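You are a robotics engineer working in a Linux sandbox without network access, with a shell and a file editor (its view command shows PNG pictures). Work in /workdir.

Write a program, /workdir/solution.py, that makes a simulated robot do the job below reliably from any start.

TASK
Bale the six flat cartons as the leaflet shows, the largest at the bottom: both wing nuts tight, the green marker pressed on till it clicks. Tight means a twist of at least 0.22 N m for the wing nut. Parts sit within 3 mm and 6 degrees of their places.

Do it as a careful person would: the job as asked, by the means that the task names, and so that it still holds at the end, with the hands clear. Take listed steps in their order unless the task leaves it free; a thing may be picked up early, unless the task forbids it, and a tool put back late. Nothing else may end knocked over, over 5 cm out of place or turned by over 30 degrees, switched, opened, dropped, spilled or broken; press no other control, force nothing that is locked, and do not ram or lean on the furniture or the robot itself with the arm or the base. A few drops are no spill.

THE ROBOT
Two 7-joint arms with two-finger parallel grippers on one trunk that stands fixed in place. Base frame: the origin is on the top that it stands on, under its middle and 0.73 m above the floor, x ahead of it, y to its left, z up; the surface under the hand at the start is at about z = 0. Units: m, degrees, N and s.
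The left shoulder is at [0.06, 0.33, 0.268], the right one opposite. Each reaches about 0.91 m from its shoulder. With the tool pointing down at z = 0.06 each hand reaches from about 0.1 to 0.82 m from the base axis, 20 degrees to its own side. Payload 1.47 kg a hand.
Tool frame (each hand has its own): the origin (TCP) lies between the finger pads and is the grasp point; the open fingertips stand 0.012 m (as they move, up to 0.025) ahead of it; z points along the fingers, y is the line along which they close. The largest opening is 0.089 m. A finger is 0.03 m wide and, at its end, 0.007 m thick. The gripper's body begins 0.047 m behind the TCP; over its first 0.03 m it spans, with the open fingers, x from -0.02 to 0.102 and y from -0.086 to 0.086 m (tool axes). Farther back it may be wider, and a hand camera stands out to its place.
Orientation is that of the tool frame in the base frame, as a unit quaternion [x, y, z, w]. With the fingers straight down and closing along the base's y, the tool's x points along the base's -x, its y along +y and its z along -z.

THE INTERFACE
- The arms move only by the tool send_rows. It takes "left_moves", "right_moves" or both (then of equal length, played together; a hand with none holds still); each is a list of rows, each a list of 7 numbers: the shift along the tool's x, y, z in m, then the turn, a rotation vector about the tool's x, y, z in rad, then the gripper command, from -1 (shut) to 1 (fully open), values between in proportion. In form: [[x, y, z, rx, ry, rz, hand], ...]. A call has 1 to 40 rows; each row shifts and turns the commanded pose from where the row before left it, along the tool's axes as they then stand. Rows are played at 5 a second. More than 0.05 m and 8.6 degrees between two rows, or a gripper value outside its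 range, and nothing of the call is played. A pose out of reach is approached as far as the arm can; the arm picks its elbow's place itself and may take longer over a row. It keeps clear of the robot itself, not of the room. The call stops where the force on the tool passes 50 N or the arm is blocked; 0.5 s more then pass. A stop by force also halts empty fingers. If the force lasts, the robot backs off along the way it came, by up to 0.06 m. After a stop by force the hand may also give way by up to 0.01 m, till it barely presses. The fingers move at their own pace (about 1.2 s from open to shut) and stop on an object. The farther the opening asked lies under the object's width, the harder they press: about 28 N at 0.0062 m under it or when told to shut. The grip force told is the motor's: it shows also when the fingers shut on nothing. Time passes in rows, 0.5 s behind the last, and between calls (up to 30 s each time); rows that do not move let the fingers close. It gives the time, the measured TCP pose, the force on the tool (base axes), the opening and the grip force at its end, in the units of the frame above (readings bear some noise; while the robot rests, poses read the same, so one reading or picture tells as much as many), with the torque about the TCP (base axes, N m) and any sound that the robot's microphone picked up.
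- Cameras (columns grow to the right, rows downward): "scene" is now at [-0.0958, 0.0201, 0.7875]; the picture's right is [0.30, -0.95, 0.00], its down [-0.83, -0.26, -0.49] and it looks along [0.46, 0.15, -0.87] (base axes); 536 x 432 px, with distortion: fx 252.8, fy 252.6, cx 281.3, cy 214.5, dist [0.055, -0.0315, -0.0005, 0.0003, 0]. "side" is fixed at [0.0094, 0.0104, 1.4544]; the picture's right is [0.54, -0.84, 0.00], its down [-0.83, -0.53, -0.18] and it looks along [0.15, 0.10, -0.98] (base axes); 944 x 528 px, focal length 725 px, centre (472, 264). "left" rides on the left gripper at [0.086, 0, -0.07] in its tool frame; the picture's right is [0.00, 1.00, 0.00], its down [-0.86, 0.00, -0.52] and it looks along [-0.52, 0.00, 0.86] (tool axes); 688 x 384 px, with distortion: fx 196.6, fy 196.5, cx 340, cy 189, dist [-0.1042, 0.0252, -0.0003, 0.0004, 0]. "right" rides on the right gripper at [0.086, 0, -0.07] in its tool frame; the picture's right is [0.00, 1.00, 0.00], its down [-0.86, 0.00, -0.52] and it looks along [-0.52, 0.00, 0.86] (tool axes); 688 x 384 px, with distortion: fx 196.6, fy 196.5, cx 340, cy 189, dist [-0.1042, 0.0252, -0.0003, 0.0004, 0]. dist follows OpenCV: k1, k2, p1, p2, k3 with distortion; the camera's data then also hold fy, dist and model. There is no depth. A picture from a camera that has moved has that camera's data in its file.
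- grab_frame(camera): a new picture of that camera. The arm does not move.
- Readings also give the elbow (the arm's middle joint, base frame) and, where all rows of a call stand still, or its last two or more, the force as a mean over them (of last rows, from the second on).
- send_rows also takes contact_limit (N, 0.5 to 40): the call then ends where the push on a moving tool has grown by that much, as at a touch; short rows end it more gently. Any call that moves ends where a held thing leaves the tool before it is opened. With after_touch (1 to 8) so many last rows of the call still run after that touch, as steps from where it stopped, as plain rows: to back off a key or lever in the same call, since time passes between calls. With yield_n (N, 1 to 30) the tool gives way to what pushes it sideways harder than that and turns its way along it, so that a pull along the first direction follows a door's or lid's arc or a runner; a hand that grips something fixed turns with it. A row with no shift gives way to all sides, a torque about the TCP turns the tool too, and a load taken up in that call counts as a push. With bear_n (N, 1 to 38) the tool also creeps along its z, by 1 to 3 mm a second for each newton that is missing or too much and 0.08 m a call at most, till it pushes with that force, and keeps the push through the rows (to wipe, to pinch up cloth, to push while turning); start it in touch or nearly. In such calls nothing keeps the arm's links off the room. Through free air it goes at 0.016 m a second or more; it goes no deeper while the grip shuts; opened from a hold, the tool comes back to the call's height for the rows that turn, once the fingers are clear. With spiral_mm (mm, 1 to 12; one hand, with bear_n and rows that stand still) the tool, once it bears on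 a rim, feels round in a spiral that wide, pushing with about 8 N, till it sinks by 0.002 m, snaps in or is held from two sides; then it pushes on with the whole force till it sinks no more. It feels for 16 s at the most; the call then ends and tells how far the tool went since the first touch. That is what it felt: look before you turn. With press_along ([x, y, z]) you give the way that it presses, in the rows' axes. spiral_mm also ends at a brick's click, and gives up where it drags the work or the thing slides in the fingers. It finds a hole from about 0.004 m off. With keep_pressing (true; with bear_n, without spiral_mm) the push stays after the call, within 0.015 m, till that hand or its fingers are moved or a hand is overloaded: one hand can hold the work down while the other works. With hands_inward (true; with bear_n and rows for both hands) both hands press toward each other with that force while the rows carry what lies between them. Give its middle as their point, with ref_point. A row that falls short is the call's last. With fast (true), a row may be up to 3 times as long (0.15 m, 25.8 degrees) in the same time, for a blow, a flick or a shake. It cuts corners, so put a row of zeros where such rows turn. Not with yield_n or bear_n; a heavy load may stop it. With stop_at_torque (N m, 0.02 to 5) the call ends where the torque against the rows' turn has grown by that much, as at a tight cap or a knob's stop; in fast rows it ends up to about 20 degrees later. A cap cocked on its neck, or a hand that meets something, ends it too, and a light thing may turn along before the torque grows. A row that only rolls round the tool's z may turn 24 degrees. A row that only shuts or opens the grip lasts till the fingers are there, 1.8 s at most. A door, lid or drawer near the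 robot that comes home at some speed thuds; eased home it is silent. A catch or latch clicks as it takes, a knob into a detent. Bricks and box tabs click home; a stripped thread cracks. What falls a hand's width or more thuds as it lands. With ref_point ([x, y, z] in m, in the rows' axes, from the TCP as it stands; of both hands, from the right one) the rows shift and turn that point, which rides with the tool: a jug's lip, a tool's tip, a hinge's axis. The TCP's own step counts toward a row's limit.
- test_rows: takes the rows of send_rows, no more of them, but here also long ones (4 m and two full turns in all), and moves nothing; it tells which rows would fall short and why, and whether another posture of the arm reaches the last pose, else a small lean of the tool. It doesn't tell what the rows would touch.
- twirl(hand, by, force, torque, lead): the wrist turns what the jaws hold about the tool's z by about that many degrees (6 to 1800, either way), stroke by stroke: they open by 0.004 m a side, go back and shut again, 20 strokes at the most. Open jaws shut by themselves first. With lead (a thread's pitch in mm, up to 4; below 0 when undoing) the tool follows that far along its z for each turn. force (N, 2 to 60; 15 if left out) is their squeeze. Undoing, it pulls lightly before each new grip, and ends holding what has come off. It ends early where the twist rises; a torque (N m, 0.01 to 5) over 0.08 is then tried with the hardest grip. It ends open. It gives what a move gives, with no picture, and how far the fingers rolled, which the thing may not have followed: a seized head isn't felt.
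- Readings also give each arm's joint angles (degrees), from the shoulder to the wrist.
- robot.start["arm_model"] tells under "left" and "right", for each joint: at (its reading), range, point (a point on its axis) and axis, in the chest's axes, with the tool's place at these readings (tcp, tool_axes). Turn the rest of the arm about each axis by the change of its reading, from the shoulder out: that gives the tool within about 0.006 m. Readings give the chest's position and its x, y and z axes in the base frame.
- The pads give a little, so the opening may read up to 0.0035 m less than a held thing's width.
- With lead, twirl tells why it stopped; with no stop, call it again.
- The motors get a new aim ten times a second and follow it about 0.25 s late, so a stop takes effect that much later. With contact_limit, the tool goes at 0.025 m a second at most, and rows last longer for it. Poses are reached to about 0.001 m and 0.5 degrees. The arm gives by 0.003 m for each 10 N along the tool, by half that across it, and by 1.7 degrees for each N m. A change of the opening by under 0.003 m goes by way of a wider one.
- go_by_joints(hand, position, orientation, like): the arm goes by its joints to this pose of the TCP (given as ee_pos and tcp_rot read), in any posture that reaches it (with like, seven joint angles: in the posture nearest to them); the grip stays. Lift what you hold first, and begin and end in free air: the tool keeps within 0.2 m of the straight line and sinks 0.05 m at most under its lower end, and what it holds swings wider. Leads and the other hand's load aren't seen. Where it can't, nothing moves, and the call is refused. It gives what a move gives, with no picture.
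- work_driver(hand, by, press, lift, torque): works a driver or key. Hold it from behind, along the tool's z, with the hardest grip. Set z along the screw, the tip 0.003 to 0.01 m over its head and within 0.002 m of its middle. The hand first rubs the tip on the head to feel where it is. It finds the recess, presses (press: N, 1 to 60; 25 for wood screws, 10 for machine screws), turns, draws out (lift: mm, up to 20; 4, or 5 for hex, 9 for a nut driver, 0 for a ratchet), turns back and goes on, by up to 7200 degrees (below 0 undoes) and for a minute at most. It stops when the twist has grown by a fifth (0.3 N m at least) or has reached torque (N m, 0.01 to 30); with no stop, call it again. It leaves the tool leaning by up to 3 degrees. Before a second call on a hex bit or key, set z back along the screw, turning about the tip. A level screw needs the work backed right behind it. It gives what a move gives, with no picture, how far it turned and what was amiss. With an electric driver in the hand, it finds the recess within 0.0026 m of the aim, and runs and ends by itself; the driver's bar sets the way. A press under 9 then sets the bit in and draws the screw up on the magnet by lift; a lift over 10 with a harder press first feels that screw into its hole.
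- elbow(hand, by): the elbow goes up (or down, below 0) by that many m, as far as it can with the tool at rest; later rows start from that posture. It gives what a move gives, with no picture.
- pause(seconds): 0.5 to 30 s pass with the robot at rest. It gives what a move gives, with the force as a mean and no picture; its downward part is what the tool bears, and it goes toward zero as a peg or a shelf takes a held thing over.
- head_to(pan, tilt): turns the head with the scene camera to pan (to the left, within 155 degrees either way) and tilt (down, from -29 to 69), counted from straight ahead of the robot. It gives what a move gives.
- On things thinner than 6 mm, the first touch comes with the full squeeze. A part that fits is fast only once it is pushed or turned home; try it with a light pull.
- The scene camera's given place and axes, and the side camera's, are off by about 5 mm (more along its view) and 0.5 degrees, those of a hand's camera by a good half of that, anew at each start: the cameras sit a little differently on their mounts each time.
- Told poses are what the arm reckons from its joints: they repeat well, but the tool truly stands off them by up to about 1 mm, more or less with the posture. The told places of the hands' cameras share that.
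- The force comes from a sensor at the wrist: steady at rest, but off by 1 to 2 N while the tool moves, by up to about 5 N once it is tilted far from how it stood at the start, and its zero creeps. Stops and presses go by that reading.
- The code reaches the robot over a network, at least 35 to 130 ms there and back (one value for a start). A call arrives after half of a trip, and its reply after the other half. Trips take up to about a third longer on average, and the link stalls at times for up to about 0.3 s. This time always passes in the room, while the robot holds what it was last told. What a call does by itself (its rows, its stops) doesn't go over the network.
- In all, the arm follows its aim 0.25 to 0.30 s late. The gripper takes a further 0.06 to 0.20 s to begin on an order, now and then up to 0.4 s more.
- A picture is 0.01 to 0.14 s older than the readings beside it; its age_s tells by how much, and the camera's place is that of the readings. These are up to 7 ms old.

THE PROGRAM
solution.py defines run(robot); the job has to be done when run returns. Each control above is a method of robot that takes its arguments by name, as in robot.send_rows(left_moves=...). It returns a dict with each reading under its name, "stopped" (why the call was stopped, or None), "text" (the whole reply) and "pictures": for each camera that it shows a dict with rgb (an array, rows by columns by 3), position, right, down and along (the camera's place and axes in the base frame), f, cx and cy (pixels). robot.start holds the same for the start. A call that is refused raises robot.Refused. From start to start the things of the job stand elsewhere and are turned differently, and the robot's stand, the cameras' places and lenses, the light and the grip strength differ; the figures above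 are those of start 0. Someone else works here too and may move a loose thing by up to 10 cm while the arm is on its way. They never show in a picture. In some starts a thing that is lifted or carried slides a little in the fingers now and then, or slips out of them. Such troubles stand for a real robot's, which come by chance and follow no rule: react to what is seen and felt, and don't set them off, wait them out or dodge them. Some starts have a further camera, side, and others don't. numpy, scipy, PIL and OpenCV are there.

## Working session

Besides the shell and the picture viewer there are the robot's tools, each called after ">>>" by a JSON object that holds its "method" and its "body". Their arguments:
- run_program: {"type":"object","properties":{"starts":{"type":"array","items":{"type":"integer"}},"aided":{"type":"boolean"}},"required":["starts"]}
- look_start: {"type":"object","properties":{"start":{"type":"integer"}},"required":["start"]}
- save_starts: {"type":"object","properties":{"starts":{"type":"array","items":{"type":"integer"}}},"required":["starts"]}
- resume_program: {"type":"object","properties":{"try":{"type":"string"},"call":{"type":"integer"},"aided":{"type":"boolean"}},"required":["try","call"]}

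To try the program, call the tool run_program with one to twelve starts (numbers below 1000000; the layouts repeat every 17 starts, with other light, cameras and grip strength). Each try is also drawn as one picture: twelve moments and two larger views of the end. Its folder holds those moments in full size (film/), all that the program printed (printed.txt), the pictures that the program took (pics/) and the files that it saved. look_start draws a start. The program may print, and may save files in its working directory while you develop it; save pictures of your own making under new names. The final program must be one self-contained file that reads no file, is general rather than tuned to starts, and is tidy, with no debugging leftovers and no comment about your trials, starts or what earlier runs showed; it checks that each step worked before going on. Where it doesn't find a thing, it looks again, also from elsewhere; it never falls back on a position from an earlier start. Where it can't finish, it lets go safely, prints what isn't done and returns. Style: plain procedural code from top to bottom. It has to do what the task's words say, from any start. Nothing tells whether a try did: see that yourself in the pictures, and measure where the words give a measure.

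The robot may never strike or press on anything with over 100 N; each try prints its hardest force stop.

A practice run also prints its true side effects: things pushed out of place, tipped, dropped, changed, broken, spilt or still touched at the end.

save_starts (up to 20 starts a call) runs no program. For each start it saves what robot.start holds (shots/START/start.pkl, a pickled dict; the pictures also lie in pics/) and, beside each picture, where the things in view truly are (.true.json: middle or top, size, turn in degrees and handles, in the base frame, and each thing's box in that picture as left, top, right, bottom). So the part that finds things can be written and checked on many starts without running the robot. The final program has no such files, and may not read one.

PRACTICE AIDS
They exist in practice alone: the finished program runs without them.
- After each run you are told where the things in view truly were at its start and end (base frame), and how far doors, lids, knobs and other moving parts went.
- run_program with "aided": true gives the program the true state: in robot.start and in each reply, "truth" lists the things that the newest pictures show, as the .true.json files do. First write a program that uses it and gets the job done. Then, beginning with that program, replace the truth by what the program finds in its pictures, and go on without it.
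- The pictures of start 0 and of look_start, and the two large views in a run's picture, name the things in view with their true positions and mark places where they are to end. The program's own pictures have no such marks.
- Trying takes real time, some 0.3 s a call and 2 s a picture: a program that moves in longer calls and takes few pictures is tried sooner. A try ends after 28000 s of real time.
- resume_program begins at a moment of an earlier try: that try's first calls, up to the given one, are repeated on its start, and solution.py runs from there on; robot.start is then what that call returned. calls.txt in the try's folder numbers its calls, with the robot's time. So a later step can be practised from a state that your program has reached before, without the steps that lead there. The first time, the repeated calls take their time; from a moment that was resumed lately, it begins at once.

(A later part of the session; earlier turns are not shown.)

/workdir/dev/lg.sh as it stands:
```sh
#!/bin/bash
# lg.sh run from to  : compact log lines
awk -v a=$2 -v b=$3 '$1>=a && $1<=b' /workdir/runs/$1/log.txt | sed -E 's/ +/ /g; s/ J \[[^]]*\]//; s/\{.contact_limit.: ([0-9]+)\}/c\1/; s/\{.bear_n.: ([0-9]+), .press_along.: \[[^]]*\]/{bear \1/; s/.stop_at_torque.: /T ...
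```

```bash
cd /workdir && grep -h -m1 'offsets' runs/029_start0/log.txt runs/029_start1/log.txt | cut -c1-200; dev/lg.sh 029_start0 474 505 130; echo; dev/lg.sh 029_start0 531 540 130; echo; n=$(grep -m1 '> screw' runs/025_start11/log.txt | awk '{print $1}'); dev/lg.sh 025_start11 $((n-9)) $((n+8)) 130
```

```text
  70   126.9    board [0.3148 0.1505 0.0732] offsets {'right': array([-0.0007,  0.0013,  0.002 ]), 'left': array([ 0.0007, -0.0013,  0.0001])} leaflets [array([ 0.6133, -0.6268, -0.6   ]), array([ 0.5
  68   125.1    board [ 0.315   0.0992 -0.0947] offsets {'right': array([0.0009, 0.0016, 0.0003]), 'left': array([-0.0009, -0.0016,  0.001 ])} leaflets [array([ 0.6152, -0.6834, -0.3   ]), array([0.56
 474 851.4 look 66 fit_rightnut
 474 851.4 > held nut 0.027675132427291225
 474 851.4 truth held ([0.317, 0.03, 0.11], -174.0, 0) [-0.8061 -0.6296 0.4 ] 21.4
 474 851.4 < held 0.002278240542297451
 475 851.4 . r 5 {bear 8, 'spiral_mm': 4} [0.3128, 0.0321, 0.1148] a [165, 0, 0] w 0.0175 F [0.9, 1.3, 0.6] Mz -0.02 row 5 (right 
 476 857.2 . r 1 [0.3124, 0.0319, 0.1144] a [165, 0, 0] w 0.0619 F [-0.1, 0.9, -0.2] Mz -0.01 
 477 858.8 . r 23 [0.3151, 0.0316, 0.1147] a [-15, 0, 0] w 0.0619 F [-0.2, 0.9, -0.2] Mz -0.01 
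 478 864.0 . r 1 [0.3151, 0.0315, 0.1147] a [-15, 0, 0] w 0.0175 F [-0.3, 0.4, 0.0] Mz -0.02 
 479 865.6 . r 9 {'bear_n': 4} [0.3144, 0.0317, 0.1137] a [165, 0, 0] w 0.0175 F [-0.9, 0.4, 2.2] Mz -0.01 
 480 868.0 . r 1 [0.3155, 0.032, 0.1126] a [164, 0, 0] w 0.0624 F [-0.2, 0.8, -0.2] Mz -0.01 
 481 869.6 . r 23 [0.3147, 0.0318, 0.1149] a [-15, 0, 0] w 0.0624 F [-0.3, 0.9, -0.1] Mz -0.01 
 482 874.9 . r 1 [0.3148, 0.0315, 0.1147] a [-15, 0, 0] w 0.0175 F [-0.5, 0.2, 0.1] Mz -0.01 
 483 876.5 . r 9 {'bear_n': 4} [0.3146, 0.0317, 0.1141] a [164, 0, 0] w 0.0175 F [-1.8, -1.4, 4.3] Mz 0.02 
 484 878.9 . r 1 [0.3146, 0.0317, 0.114] a [164, 0, 0] w 0.0617 F [0.1, 0.8, 0.0] Mz 0.0 
 484 880.9 < start_nut ('right', array([ 0.315 , 0.0305, 0.1121, 344.7123, 0. , 0. ]))
 484 880.9 > screw right [ 0.315 0.0305 0.1121 344.7123 0. 0. ] False
 485 880.9 . r 23 [0.3153, 0.0314, 0.1125] a [-15, 0, 0] w 0.0617 F [-0.4, 0.8, -0.1] Mz 0.0 
 486 886.2 . r 1 [0.315, 0.0317, 0.1124] a [-15, 0, 0] w 0.0175 F [-0.1, 1.0, -0.2] Mz -0.01 
 487 888.0 . r 9 {T0.25} [0.3149, 0.0315, 0.1115] a [165, 0, 0] w 0.0175 F [-0.3, 1.0, -0.1] Mz -0.01 
 488 890.4 . r 1 [0.3149, 0.0315, 0.1114] a [165, 0, 0] w 0.0619 F [-0.3, 0.7, -0.1] Mz -0.01 
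 489 892.0 . r 23 [0.315, 0.032, 0.1135] a [-15, 0, 0] w 0.0619 F [-0.3, 1.0, 0.0] Mz -0.01 
 490 897.2 . r 1 [0.3148, 0.0319, 0.1141] a [-15, 0, 0] w 0.0175 F [-1.2, -1.0, 2.6] Mz -0.01 
 491 898.8 . r 9 {T0.25} [0.3152, 0.0314, 0.1136] a [165, 0, 0] w 0.0175 F [-0.7, 0.3, 2.2] Mz 0.0 
 492 901.2 . r 1 [0.3149, 0.032, 0.1131] a [165, 0, 0] w 0.0617 F [-0.2, 0.6, -0.2] Mz -0.01 
 493 902.9 . r 23 [0.3147, 0.0318, 0.1125] a [-15, 0, 0] w 0.0617 F [-0.1, 0.8, -0.2] Mz 0.0 
 494 908.1 . r 1 [0.3148, 0.0315, 0.1134] a [-15, 0, 0] w 0.0175 F [-0.5, 0.7, 0.1] Mz -0.02 
 495 909.9 . r 9 {T0.25} [0.3151, 0.0312, 0.1131] a [165, 0, 0] w 0.0175 F [-1.0, -0.2, 2.7] Mz 0.03 
 496 912.3 . r 1 [0.3147, 0.032, 0.1119] a [165, 0, 0] w 0.0617 F [-0.2, 0.9, -0.2] Mz -0.01 
 497 913.7 . r 23 [0.3146, 0.0316, 0.1117] a [-15, 0, 0] w 0.0617 F [0.1, 0.7, -0.2] Mz -0.01 
 498 919.0 . r 1 [0.3146, 0.0317, 0.1118] a [-15, 0, 0] w 0.0175 F [0.2, 1.4, -0.3] Mz -0.01 
 499 920.8 . r 9 {T0.25} [0.3153, 0.0314, 0.1114] a [165, 0, 0] w 0.0175 F [-0.2, 0.7, -0.3] Mz -0.01 
 500 923.2 . r 1 [0.3153, 0.0314, 0.1114] a [165, 0, 0] w 0.0624 F [-0.1, 0.8, -0.3] Mz -0.01 
 501 924.8 . r 23 [0.3148, 0.0317, 0.1108] a [-14, 0, 0] w 0.0624 F [-0.1, 0.9, -0.3] Mz -0.01 
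 502 930.0 . r 1 [0.315, 0.0315, 0.1108] a [-15, 0, 0] w 0.0175 F [-0.1, 0.7, -0.2] Mz -0.01 
 503 931.8 . r 9 {T0.25} [0.3145, 0.0316, 0.1101] a [165, 0, 0] w 0.0175 F [-0.4, 1.1, -0.4] Mz 0.01 
 504 934.2 . r 1 [0.3146, 0.0315, 0.11] a [165, 0, 0] w 0.0624 F [-0.2, 0.9, -0.4] Mz -0.01 
 505 935.9 . r 23 [0.315, 0.032, 0.1103] a [-14, 0, 0] w 0.0624 F [-0.1, 0.7, -0.2] Mz -0.01 

 531 988.0 . r 1 [0.3142, 0.2716, 0.1377] a [-33, 0, 0] w 0.0175 F [-0.1, 0.9, -0.3] Mz -0.01 
 532 989.2 . r 8 c3 [0.314, 0.2713, 0.1294] a [-33, 0, 0] w 0.0175 F [-0.3, 0.7, 0.4] Mz -0.01 row 5 (right hand): TOUCH by as muc
 534 991.8 look 69 fit_rightnut
 534 991.8 > held nut 0.027775132427291224
 534 991.8 truth held ([0.313, 0.271, 0.11], -10.0, 0) [-1.9293 -0.0687 -0.6 ] 23.0
 534 991.8 < held -3.2213954626721705e-05
 535 991.8 . r 5 {bear 8, 'spiral_mm': 4} [0.3152, 0.2692, 0.1157] a [-33, 1, 0] w 0.0175 F [0.9, 1.7, 0.4] Mz -0.01 row 5 (right 
 536 999.0 . r 1 [0.3153, 0.2695, 0.1161] a [-33, 1, 0] w 0.0624 F [-0.2, 0.9, -0.5] Mz -0.01 
 537 1000.6 . r 1 [0.3136, 0.2711, 0.1149] a [-33, 0, 0] w 0.0624 F [-0.3, 0.5, -0.3] Mz -0.01 
 538 1001.4 . r 1 [0.3133, 0.2707, 0.1148] a [-33, 0, 0] w 0.0175 F [-1.4, -1.3, 0.1] Mz -0.02 
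 539 1003.0 . r 9 {'bear_n': 4} [0.3161, 0.2686, 0.1135] a [147, 0, 0] w 0.0175 F [-1.3, -7.4, 4.2] Mz 0.04 
 540 1005.5 . r 1 [0.3162, 0.2685, 0.1135] a [147, 0, 0] w 0.0619 F [-0.1, 0.8, -0.2] Mz -0.01 

 285 478.8 . r 8 c3 [0.3158, -0.0695, 0.1143] w 0.0189 F [-0.2, 0.4, 0.9] Mz 0.01 row 8 (right hand): TOUCH by as much as 
 286 481.1 . r 1 [0.316, -0.0696, 0.1141] w 0.062 F [-0.1, 0.6, 0.0] Mz 0.01 
 287 482.7 . r 1 [0.3159, -0.0705, 0.1142] w 0.062 F [-0.2, 0.2, 0.1] Mz 0.0 
 288 483.5 . r 1 [0.3157, -0.0695, 0.1145] w 0.0189 F [0.6, 3.1, 0.0] Mz -0.01 
 289 485.4 . r 9 {'bear_n': 4} [0.3143, -0.0689, 0.1139] w 0.0189 F [-2.3, 3.3, 2.6] Mz 0.03 
 290 487.9 . r 1 [0.3141, -0.0692, 0.1136] w 0.0616 F [-0.1, 0.1, 0.2] Mz 0.01 
 291 489.8 . r 23 [0.3158, -0.0703, 0.1122] w 0.0616 F [-0.4, 0.5, 0.5] Mz -0.01 
 292 495.0 . r 1 [0.3163, -0.0695, 0.1125] w 0.0189 F [0.9, 2.9, 0.3] Mz -0.01 
 293 496.9 . r 9 {'bear_n': 4} [0.314, -0.0687, 0.112] w 0.0189 F [-5.7, 6.5, 2.6] Mz 0.02 
 294 499.3 . r 1 [0.3138, -0.069, 0.1117] w 0.062 F [0.0, 0.0, -0.1] Mz -0.01 
 294 501.2 < start_nut ('right', array([ 0.315 , -0.07 , 0.1121, 335.7625, 0. , 0. ]))
 294 501.2 > screw right [ 0.315 -0.07 0.1121 335.7625 0. 0. ] False
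 295 501.2 . r 23 [0.3176, -0.0728, 0.1098] w 0.062 F [0.3, 0.0, -0.2] Mz -0.02 
 296 506.4 . r 1 [0.3185, -0.0708, 0.1113] w 0.0189 F [2.2, 3.9, 0.3] Mz -0.01 
 297 508.3 . r 9 {T0.25} [0.3145, -0.0686, 0.1104] w 0.0175 F [-7.1, 8.5, 2.2] Mz 0.05 
 298 511.1 . r 1 [0.3144, -0.0687, 0.1103] w 0.0616 F [0.0, 0.1, -0.1] Mz 0.0 
 299 513.2 . r 23 [0.3185, -0.0744, 0.1114] w 0.0616 F [-0.3, 0.3, 0.0] Mz -0.01 
 300 518.4 . r 1 [0.3199, -0.0712, 0.1131] w 0.0179 F [3.5, 6.7, 0.0] Mz -0.02 
 301 520.3 . r 9 {T0.25} [0.3147, -0.0689, 0.1117] w 0.0175 F [-8.1, 11.4, 1.6] Mz 0.02 
 302 522.7 . r 1 [0.3147, -0.0689, 0.1116] w 0.0616 F [-0.1, 0.4, 0.2] Mz -0.01 
```

```bash
cd /workdir && wc -l src/*.py dev/*.py && cat src/1_head.py src/2_motion.py
```

```text
    73 src/1_head.py
   323 src/2_motion.py
   267 src/3_vision.py
   441 src/4_steps.py
     5 dev/a1.py
    35 dev/a2.py
     9 dev/a3.py
    20 dev/a4.py
    66 dev/dry.py
    13 dev/e1.py
    20 dev/e10.py
    20 dev/e11.py
    26 dev/e12.py
    25 dev/e13.py
    39 dev/e14.py
    18 dev/e15.py
    23 dev/e16.py
    10 dev/e17.py
    25 dev/e18.py
    21 dev/e2.py
    36 dev/e3.py
    20 dev/e4.py
    50 dev/e5.py
    57 dev/e6.py
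    42 dev/e7.py
    57 dev/e8.py
    21 dev/e9.py
    36 dev/geo.py
    34 dev/kin.py
    42 dev/lab.py
    48 dev/lib0.py
    61 dev/lib1.py
    18 dev/mont.py
    36 dev/stubs.py
     9 dev/summ.py
    19 dev/t1.py
    19 dev/t2.py
    15 dev/t3.py
    12 dev/t4.py
    20 dev/t5.py
    10 dev/t6.py
     5 dev/v1.py
    10 dev/v2.py
     7 dev/v3.py
     4 dev/v4.py
    12 dev/v5.py
     6 dev/v6.py
   100 dev/wrap.py
    19 dev/x1.py
    23 dev/x2.py
    11 dev/x3.py
  2338 total
"""Bale six flat cartons: posts, cartons from large to small, press bar, wing nuts, marker.

Lengths are in m, angles in degrees. A spot is a pose of a hand's TCP, written as
[x, y, z, yaw, lean about x, lean about y], with x and y turned by the yaw. With all three
angles 0 the fingers point straight down and close along the base's y.
"""
from collections import namedtuple
from types import SimpleNamespace

import cv2
import numpy as np
from scipy import ndimage
from scipy.optimize import least_squares
from scipy.spatial.transform import Rotation

# The parts. Places on the board are counted from its middle, with y along the studs.
BOARD_SIZE, BOARD_TOP = (0.24, 0.29), 0.020
HOLES = np.array([[0.102, 0.06], [0.102, -0.06], [-0.102, 0.06], [-0.102, -0.06]])
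HOLE_RADIUS = 0.0085
STUDS, STUD_TOP = np.array([[0.0, -0.12], [0.0, 0.12]]), 0.100
POST_RADIUS, POST_FOOT, POST_TOP = 0.008, 0.003, 0.083
CARTONS = {'large': (0.18, 0.22), 'medium': (0.155, 0.19), 'small': (0.13, 0.16)}
CARTON_THICK, RACK_FLOOR, RACK_TOP, HOLDER_TOP = 0.0069, 0.008, 0.06, 0.022
STACK_TOP = BOARD_TOP + 6 * CARTON_THICK
BAR_SIZE, BAR_THICK, PIN_TOP = (0.27, 0.032), 0.016, 0.028
BAR_TOP = STACK_TOP + BAR_THICK
HUB_RADIUS, HUB_TOP, WING_SPAN, NUT_TOP, PITCH = 0.0095, 0.012, 0.046, 0.023, 0.00125
MARKER_RADIUS, MARKER_TOP = 0.014, 0.018
LEAFLET_WIDTH, LEAFLET_LEAN, LEAFLET_DEPTH, LEAFLET_TOP = 0.42, 0.17, 0.193, 0.265
BENCH_BEHIND = 0.42  # from the board's middle to the back of the bench that it is screwed to
# Length, width, foot and top of each thing as it waits on the table; of a leaflet, its lowest strip.
SIZES = {'board': (*BOARD_SIZE, 0, BOARD_TOP), 'leaflet': (0.04, LEAFLET_WIDTH, 0, 0.005),
         'post': (2 * POST_RADIUS, 2 * POST_RADIUS, POST_FOOT, POST_TOP), 'bar': (*BAR_SIZE, 0, BAR_THICK),
         'nut': (WING_SPAN, 2 * HUB_RADIUS, 0, NUT_TOP), 'marker': (2 * MARKER_RADIUS, 2 * MARKER_RADIUS, 0, MARKER_TOP),
         **{kind: (long, CARTON_THICK, RACK_FLOOR, RACK_FLOOR + short) for kind, (short, long) in CARTONS.items()}}
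# Where a carton on the pile is measured and pushed: an edge's outward normal, and the place along that edge.
EDGES = (((1, 0), 0.0), ((0, 1), 0.045), ((0, 1), -0.045))
NAMES = {'post': 'guide post', 'bar': 'press bar', 'nut': 'wing nut', 'marker': 'marker', **{kind: kind + ' carton' for kind in CARTONS}}
TIGHT = 0.5  # N m, well over the 0.22 that is asked for

# Colours, as log(red / green) and log(blue / green), less those of the table.
TINTS = {'wood': (0.14, -0.14), 'kraft': (0.18, -0.28), 'grey': (-0.06, 0.11), 'yellow': (0.17, -0.75),
         'green': (-0.58, -0.24), 'blue': (-0.43, 0.53), 'red': (0.7, -0.04)}
COLOURS = {'board': 'wood', 'leaflet': 'grey', 'post': 'yellow', 'bar': 'blue', 'nut': 'grey', 'marker': 'green',
           'large': 'kraft', 'medium': 'grey', 'small': 'red'}
# How many there are of each thing, and the least contrast of an outline that counts as one.
WANTED = {'board': (1, 0.2), 'leaflet': (2, 0.12), 'post': (4, 0.22), 'bar': (1, 0.28), 'nut': (2, 0.2), 'marker': (1, 0.35),
          'large': (2, 0.1), 'medium': (2, 0.1), 'small': (2, 0.1)}
CELL = 0.002

# The robot.
HANDS = ('right', 'left')
SHOULDER = {'left': np.array([0.06, 0.33, 0.268]), 'right': np.array([0.06, -0.33, 0.268])}
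PARK = {'left': np.array([0.24, 0.57]), 'right': np.array([0.24, -0.57])}
DOWN = np.diag([-1.0, 1.0, -1.0])
OPEN = 0.0888
HIGH = 0.33  # a hand at this height is over everything on the table

bot = SimpleNamespace(robot=None, reading=None, busy=None, aim={}, width={}, load={}, origin=None, offset={}, mount={}, cast={}, sounds=[])
job = SimpleNamespace(board=None, blocks={}, loose={}, left={})

# A way to do something: the hand, the spots it goes through, its opening, and the obstacles it means to touch.
Option = namedtuple('Option', 'hand spots width skip', defaults=[()])


class Trouble(Exception):
    """A step did not work out."""


class Slipped(Trouble):
    """What the hand carried has left the fingers."""


# ---------------------------------------------------------------- poses and moves

def wrap(angle, period=360.0):
    return (angle + period / 2) % period - period / 2


def heading(yaw):
    return np.array([np.cos(np.radians(yaw)), np.sin(np.radians(yaw))])


def yaw_of(vector):
    return np.degrees(np.arctan2(vector[1], vector[0]))


def turned(points, yaw):
    c, s = heading(yaw)
    return np.asarray(points, float) @ np.array([[c, s], [-s, c]])


def at_level(xy, z):
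    xy = np.asarray(xy, float)
    return np.concatenate([xy, np.broadcast_to(z, xy.shape[:-1])[..., None]], -1)


def on_board(points):
    return job.board[:2] + turned(points, job.board[2])


def spot(xy, z, yaw, lean=(0.0, 0.0)):
    return np.array([xy[0], xy[1], z, yaw, lean[0], lean[1]], float)


def shifted(place, by):
    return place + np.r_[by, np.zeros(6 - len(by))]


def at_height(place, z):
    return shifted(place, [0, 0, z - place[2]])


def axes_of(place):
    """The tool's axes at a spot, as columns."""
    lean = Rotation.from_rotvec([place[4], place[5], 0], degrees=True)
    return (Rotation.from_euler('z', place[3], degrees=True) * lean).as_matrix() @ DOWN


def measured(hand):
    """The spot where the hand is, by the newest reading."""
    axes = Rotation.from_quat(bot.reading[hand + '_tcp_rot']).as_matrix()
    lean = np.cross([0, 0, -1], axes[:, 2]) / np.sinc(np.arccos(np.clip(-axes[2, 2], -1, 1)) / np.pi)
    yaw = yaw_of(Rotation.from_rotvec(-lean).as_matrix() @ axes @ DOWN[0])
    return np.r_[bot.reading[hand + '_ee_pos'] - bot.offset[hand], yaw, turned(np.degrees(lean[:2]), -yaw)]


def bearing(hand, xy):
    return yaw_of(np.asarray(xy)[:2] - SHOULDER[hand][:2])


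def radius_of(hand, xy):
    return np.linalg.norm(np.asarray(xy)[:2] - SHOULDER[hand][:2])


def within_reach(hand, xy, low=0.25, high=0.62):
    return SHOULDER[hand][:2] + np.clip(radius_of(hand, xy), low, high) * heading(bearing(hand, xy))


def roll_of(hand, place):
    """The wrist's roll at a spot, from 0 to 360; the wrist cannot pass through either end."""
    return (place[3] - bearing(hand, place)) % 360


def tip_reach(width):
    """How far the fingertips stand ahead of the TCP at this opening."""
    return np.sqrt(0.055 ** 2 - (width / 2 - 0.0089) ** 2) - 0.030


def opening(hand):
    return bot.reading[hand + '_opening']


def note(reply):
    bot.reading = reply
    bot.sounds += [line for line in reply['text'].split('\n') if line.startswith('heard')]


def rows_for(hand, path):
    """The rows that lead a hand along a path of (spot, opening)."""
    last, rows = bot.aim[hand], []
    for place, width in path:
        axes = axes_of(last)
        turn = Rotation.from_matrix(axes.T @ axes_of(place)).as_rotvec()
        rows.append(np.r_[(place[:3] - last[:3]) @ axes, turn, np.clip(2 * width / OPEN - 1, -1, 1)].tolist())
        last = place
    return {hand + '_moves': rows}


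def play(hand, path, **options):
    """Follow a path of (spot, opening). Returns why the hand was stopped, or None."""
    for first in range(0, len(path), 40):
        note(bot.robot.send_rows(**rows_for(hand, path[first:first + 40]), **options))
        last, bot.width[hand] = path[first:first + 40][-1]
        stopped = bot.reading['stopped']
        miss = measured(hand) - last
        miss[3] = wrap(miss[3])
        # Rows count from the commanded pose, which the readings show only with some scatter.
        lost = stopped or 'bear_n' in options or np.linalg.norm(miss[:3]) > 0.003 or np.abs(miss[3:]).max() > 2
        bot.aim[hand] = last + miss * (1.0 if lost else 0.4)
        if stopped and 'left the tool' in stopped:
            raise Slipped('it slipped out of the fingers')
        if stopped:
            return stopped
    return None


def line(hand, start, goal, step=0.04):
    """Spots a row apart on a line that bends round the arm's foot and keeps the wrist within its range."""
    count = max(1, int(np.ceil(np.linalg.norm(goal[:3] - start[:3]) / step - 1e-6)))
    inner = min(radius_of(hand, start), radius_of(hand, goal), 0.25)
    while True:
        spots = np.linspace(start, goal, count + 1)
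        spots[:, :2] = [within_reach(hand, place, inner, 1.0) for place in spots]
        rolls = np.linspace(roll_of(hand, start), roll_of(hand, goal), count + 1)
        spots[:, 3] = rolls + [bearing(hand, place) for place in spots]
        rows = np.diff(spots, axis=0)
        if np.linalg.norm(wrap(rows[:, 3:]), axis=1).max() < 8 and np.linalg.norm(rows[:, :3], axis=1).max() < 0.048:
            return list(spots[1:])
        count += 1


def move(hand, goal, width=None, step=0.04, **options):
    width = bot.width[hand] if width is None else width
    return play(hand, [(place, width) for place in line(hand, bot.aim[hand], goal, step)], **options)


def feel(hand, goal, force):
    """Go slowly toward a spot; True if something stopped the hand on the way."""
    return move(hand, goal, step=0.004, contact_limit=force) is not None


def rise(hand, z, step=0.04):
    if bot.aim[hand][2] < z:
        move(hand, at_height(bot.aim[hand], z), step=step)


def grip(hand, width):
    play(hand, [(bot.aim[hand], width)])
    return opening(hand)


def roll(hand, by, sink=0.0, rest=0, **options):
    """Turn the hand about the vertical, anticlockwise from above, and then rest for some rows."""
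    count = int(np.ceil(abs(by) / 20))
    path = [(shifted(bot.aim[hand], [0, 0, -sink * i / count, by * i / count]), bot.width[hand])
            for i in range(1, count + 1)]
    return play(hand, path + path[-1:] * rest, **options)


def press(hand, force, **options):
    """Bear straight down with a force."""
    down = [*map(float, -axes_of(bot.aim[hand])[2])]
    return play(hand, [(bot.aim[hand], bot.width[hand])] * 5, bear_n=force, press_along=down, **options)


# ---------------------------------------------------------------- keeping clear

def block(xy, yaw, size, top):
    """An obstacle: a box that stands on the table."""
    return np.array([xy[0], xy[1], yaw, size[0], size[1], top])


def box_points(x, y, z, gap=0.016):
    ticks = [np.linspace(low, high, int(abs(high - low) / gap) + 2) for low, high in (x, y, z)]
    return np.stack(np.meshgrid(*ticks), -1).reshape(-1, 3)


def body(size, place):
    """Points on the sides of an upright box, or of a cylinder if it is as wide as it is long."""
    length, width, foot, top = size
    if length == width:
        rim = heading(np.arange(0, 360, 15)).T * width / 2
    else:
        rim = box_points((-length / 2, length / 2), (-width / 2, width / 2), (0, 0))[::2, :2]
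    heights = np.linspace(foot, top, int((top - foot) / 0.025) + 2)
    return np.vstack([at_level(place[:2] + turned(rim, place[2]), z) for z in heights])


def gripper_parts(width):
    """Points that fill the two fingers, the body, the camera and the wrist, in the tool's frame."""
    tip, inner, knuckle = tip_reach(width), width / 2, 0.054 + 0.4 * width
    finger = np.vstack([box_points((-0.015, 0.015), (inner, inner + 0.007), (tip - 0.012, tip)),
                        box_points((-0.015, 0.015), (inner, inner + 0.013), (tip - 0.04, tip - 0.012)),
                        box_points((-0.015, 0.015), (inner, (inner + knuckle) / 2), (tip - 0.06, tip - 0.045)),
                        box_points((-0.015, 0.015), (inner, knuckle), (tip - 0.09, tip - 0.064))])
    return [finger, finger * [1, -1, 1], box_points((-0.03, 0.03), (-0.053, 0.053), (-0.08, -0.047)),
            box_points((0.04, 0.11), (-0.02, 0.02), (-0.095, -0.047), 0.024),
            box_points((-0.06, 0.04), (-0.053, 0.053), (-0.15, -0.08), 0.04),
            box_points((-0.045, 0.045), (-0.045, 0.045), (-0.32, -0.17), 0.05)]


def hand_points(hand, width):
    return np.vstack(gripper_parts(width) + ([bot.load[hand]] if hand in bot.load else []))


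def strain(hand, place):
    """How near a spot is to the limits of the arm: under 1 it is within them."""
    along = axes_of(place)[:, 2]
    back = place[:3] - 0.246 * along
    inward = np.r_[SHOULDER[hand][:2] - back[:2], 0]
    inward -= along * (inward @ along)
    stretch = np.linalg.norm(back + 0.076 * inward / np.linalg.norm(inward) - SHOULDER[hand])
    cramp = max((0.205 if side == hand else 0.135) / radius_of(side, back) for side in HANDS)
    return max(abs(stretch - 0.395) / 0.25, abs(roll_of(hand, place) - 180) / 166, cramp)


def clearance(spots, points, skip=()):
    """The least distance from these points of a hand, at any of the spots, to an obstacle."""
    cloud = np.vstack([points @ axes_of(place).T + place[:3] for place in spots])
    least = 1.0
    for name, blocks in job.blocks.items():
        for x, y, yaw, length, width, top in ([] if name in skip else blocks):
            near = cloud[cloud[:, 2] < top + 0.05]
            if len(near):
                aside = np.maximum(np.abs(turned(near[:, :2] - [x, y], -yaw)) - [length / 2, width / 2], 0)
                least = min(least, np.hypot(np.hypot(*aside.T), np.maximum(near[:, 2] - top, 0)).min())
    return least


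def merit(option):
    """More for room around the hand, less for strain and for a lean."""
    worst = max(strain(option.hand, place) for place in option.spots)
    room = clearance(option.spots, hand_points(option.hand, option.width), option.skip) if worst < 1 else 0
    if room <= 0:
        return -np.inf
    return min(room / 0.015, 1) - max(worst - 0.75, 0) - 0.1 * worst - 0.02 * abs(option.spots[0][5]) + 0.1 * (option.hand == bot.busy)


def raised(hand, place, z):
    """The spot lifted toward a height, as far as the arm reaches."""
    while z > place[2] and strain(hand, at_height(place, z)) > max(0.98, strain(hand, place)):
        z -= 0.01
    return at_height(place, max(z, place[2]))


def way(hand, start, goal, points):
    """Spots from start to goal: up, across as low as is clear, and down. None if there is no clear way."""
    wanted = np.clip(0.9 * clearance([start, goal], points), 0.003, 0.018)
    best, best_room = None, 0.0
    for z in np.arange(min(start[2], goal[2]), HIGH + 0.07, 0.03):
        up, down = raised(hand, start, z), raised(hand, goal, z)
        middle = (up + down) / 2
        middle[:2] = within_reach(hand, middle, min(radius_of(hand, up), radius_of(hand, down), 0.25), 1.0)
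        for share in (0.5, 0, 1):
            middle[3] = bearing(hand, middle) + roll_of(hand, start) * (1 - share) + roll_of(hand, goal) * share
            across = line(hand, up, raised(hand, middle, z)) + line(hand, raised(hand, middle, z), down)
            room = clearance(across, points)
            if room > best_room:
                best, best_room = line(hand, start, up) + across + line(hand, down, goal), room
            if room >= wanted:
                return best
    return best


def in_reach(hand, spots):
    path = [(place, bot.width[hand]) for place in spots[::-1][::len(spots) // 40 + 1][::-1]]
    return 'every row is in reach' in bot.robot.test_rows(**rows_for(hand, path))['text']


def way_to(hand, goal, width):
    """The way to a spot for a hand that first narrows its fingers, if they are to be narrower."""
    if hand not in bot.load and width < opening(hand) - 0.015:
        grip(hand, width)
    return way(hand, bot.aim[hand], goal, hand_points(hand, max(width, opening(hand))))


def follow(hand, spots, width):
    if spots is None:
        raise Trouble('there is no clear way for the hand')
    stopped = play(hand, [(place, 0 if hand in bot.load else width) for place in spots])
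    if stopped or np.linalg.norm(measured(hand)[:3] - spots[-1][:3]) > 0.01:
        raise Trouble('the arm was held up on its way')
    if bot.reading[hand + '_elbow'][2] < 0.5 and abs(bot.reading[hand + '_joint angles'][2]) > 35:
        note(bot.robot.elbow(hand=hand, by=0.1))


def travel(hand, goal, width=None):
    """Go to a spot in free air."""
    width = bot.width[hand] if width is None else width
    follow(hand, way_to(hand, goal, width), width)


def approach(options):
    """Go to the first spot of the best option that the arm can follow to its end. Returns that option."""
    scores = np.array([merit(option) for option in options])
    for index in np.argsort(-scores)[:np.sum(scores > -np.inf)]:
        hand, spots, width, _ = options[index]
        use(hand)
        path = way_to(hand, spots[0], width)
        if path is not None and in_reach(hand, path + spots[1:]):
            follow(hand, path, width)
            return options[index]
    raise Trouble('no hand can get there')


def raise_elbow(hand, goal):
    """Go to a high spot in the posture with the elbow over the shoulder."""
    side = 1 if hand == 'right' else -1
    like = [side * bearing(hand, goal), -25, 0, 125, 0, 80, side * (180 - roll_of(hand, goal))]
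    note(bot.robot.go_by_joints(hand=hand, position=[*map(float, goal[:3] + bot.offset[hand])], like=[*map(float, like)],
                                orientation=[*map(float, Rotation.from_matrix(axes_of(goal)).as_quat())]))
    bot.aim[hand] = measured(hand)


def park(hand):
    if np.linalg.norm(bot.aim[hand][:2] - PARK[hand]) > 0.02:
        travel(hand, spot(PARK[hand], HIGH, bearing(hand, PARK[hand]) + np.clip(roll_of(hand, bot.aim[hand]), 120, 240)))


def use(hand):
    """Get the other hand out of this one's way."""
    park('left' if hand == 'right' else 'right')
    bot.busy = hand
```

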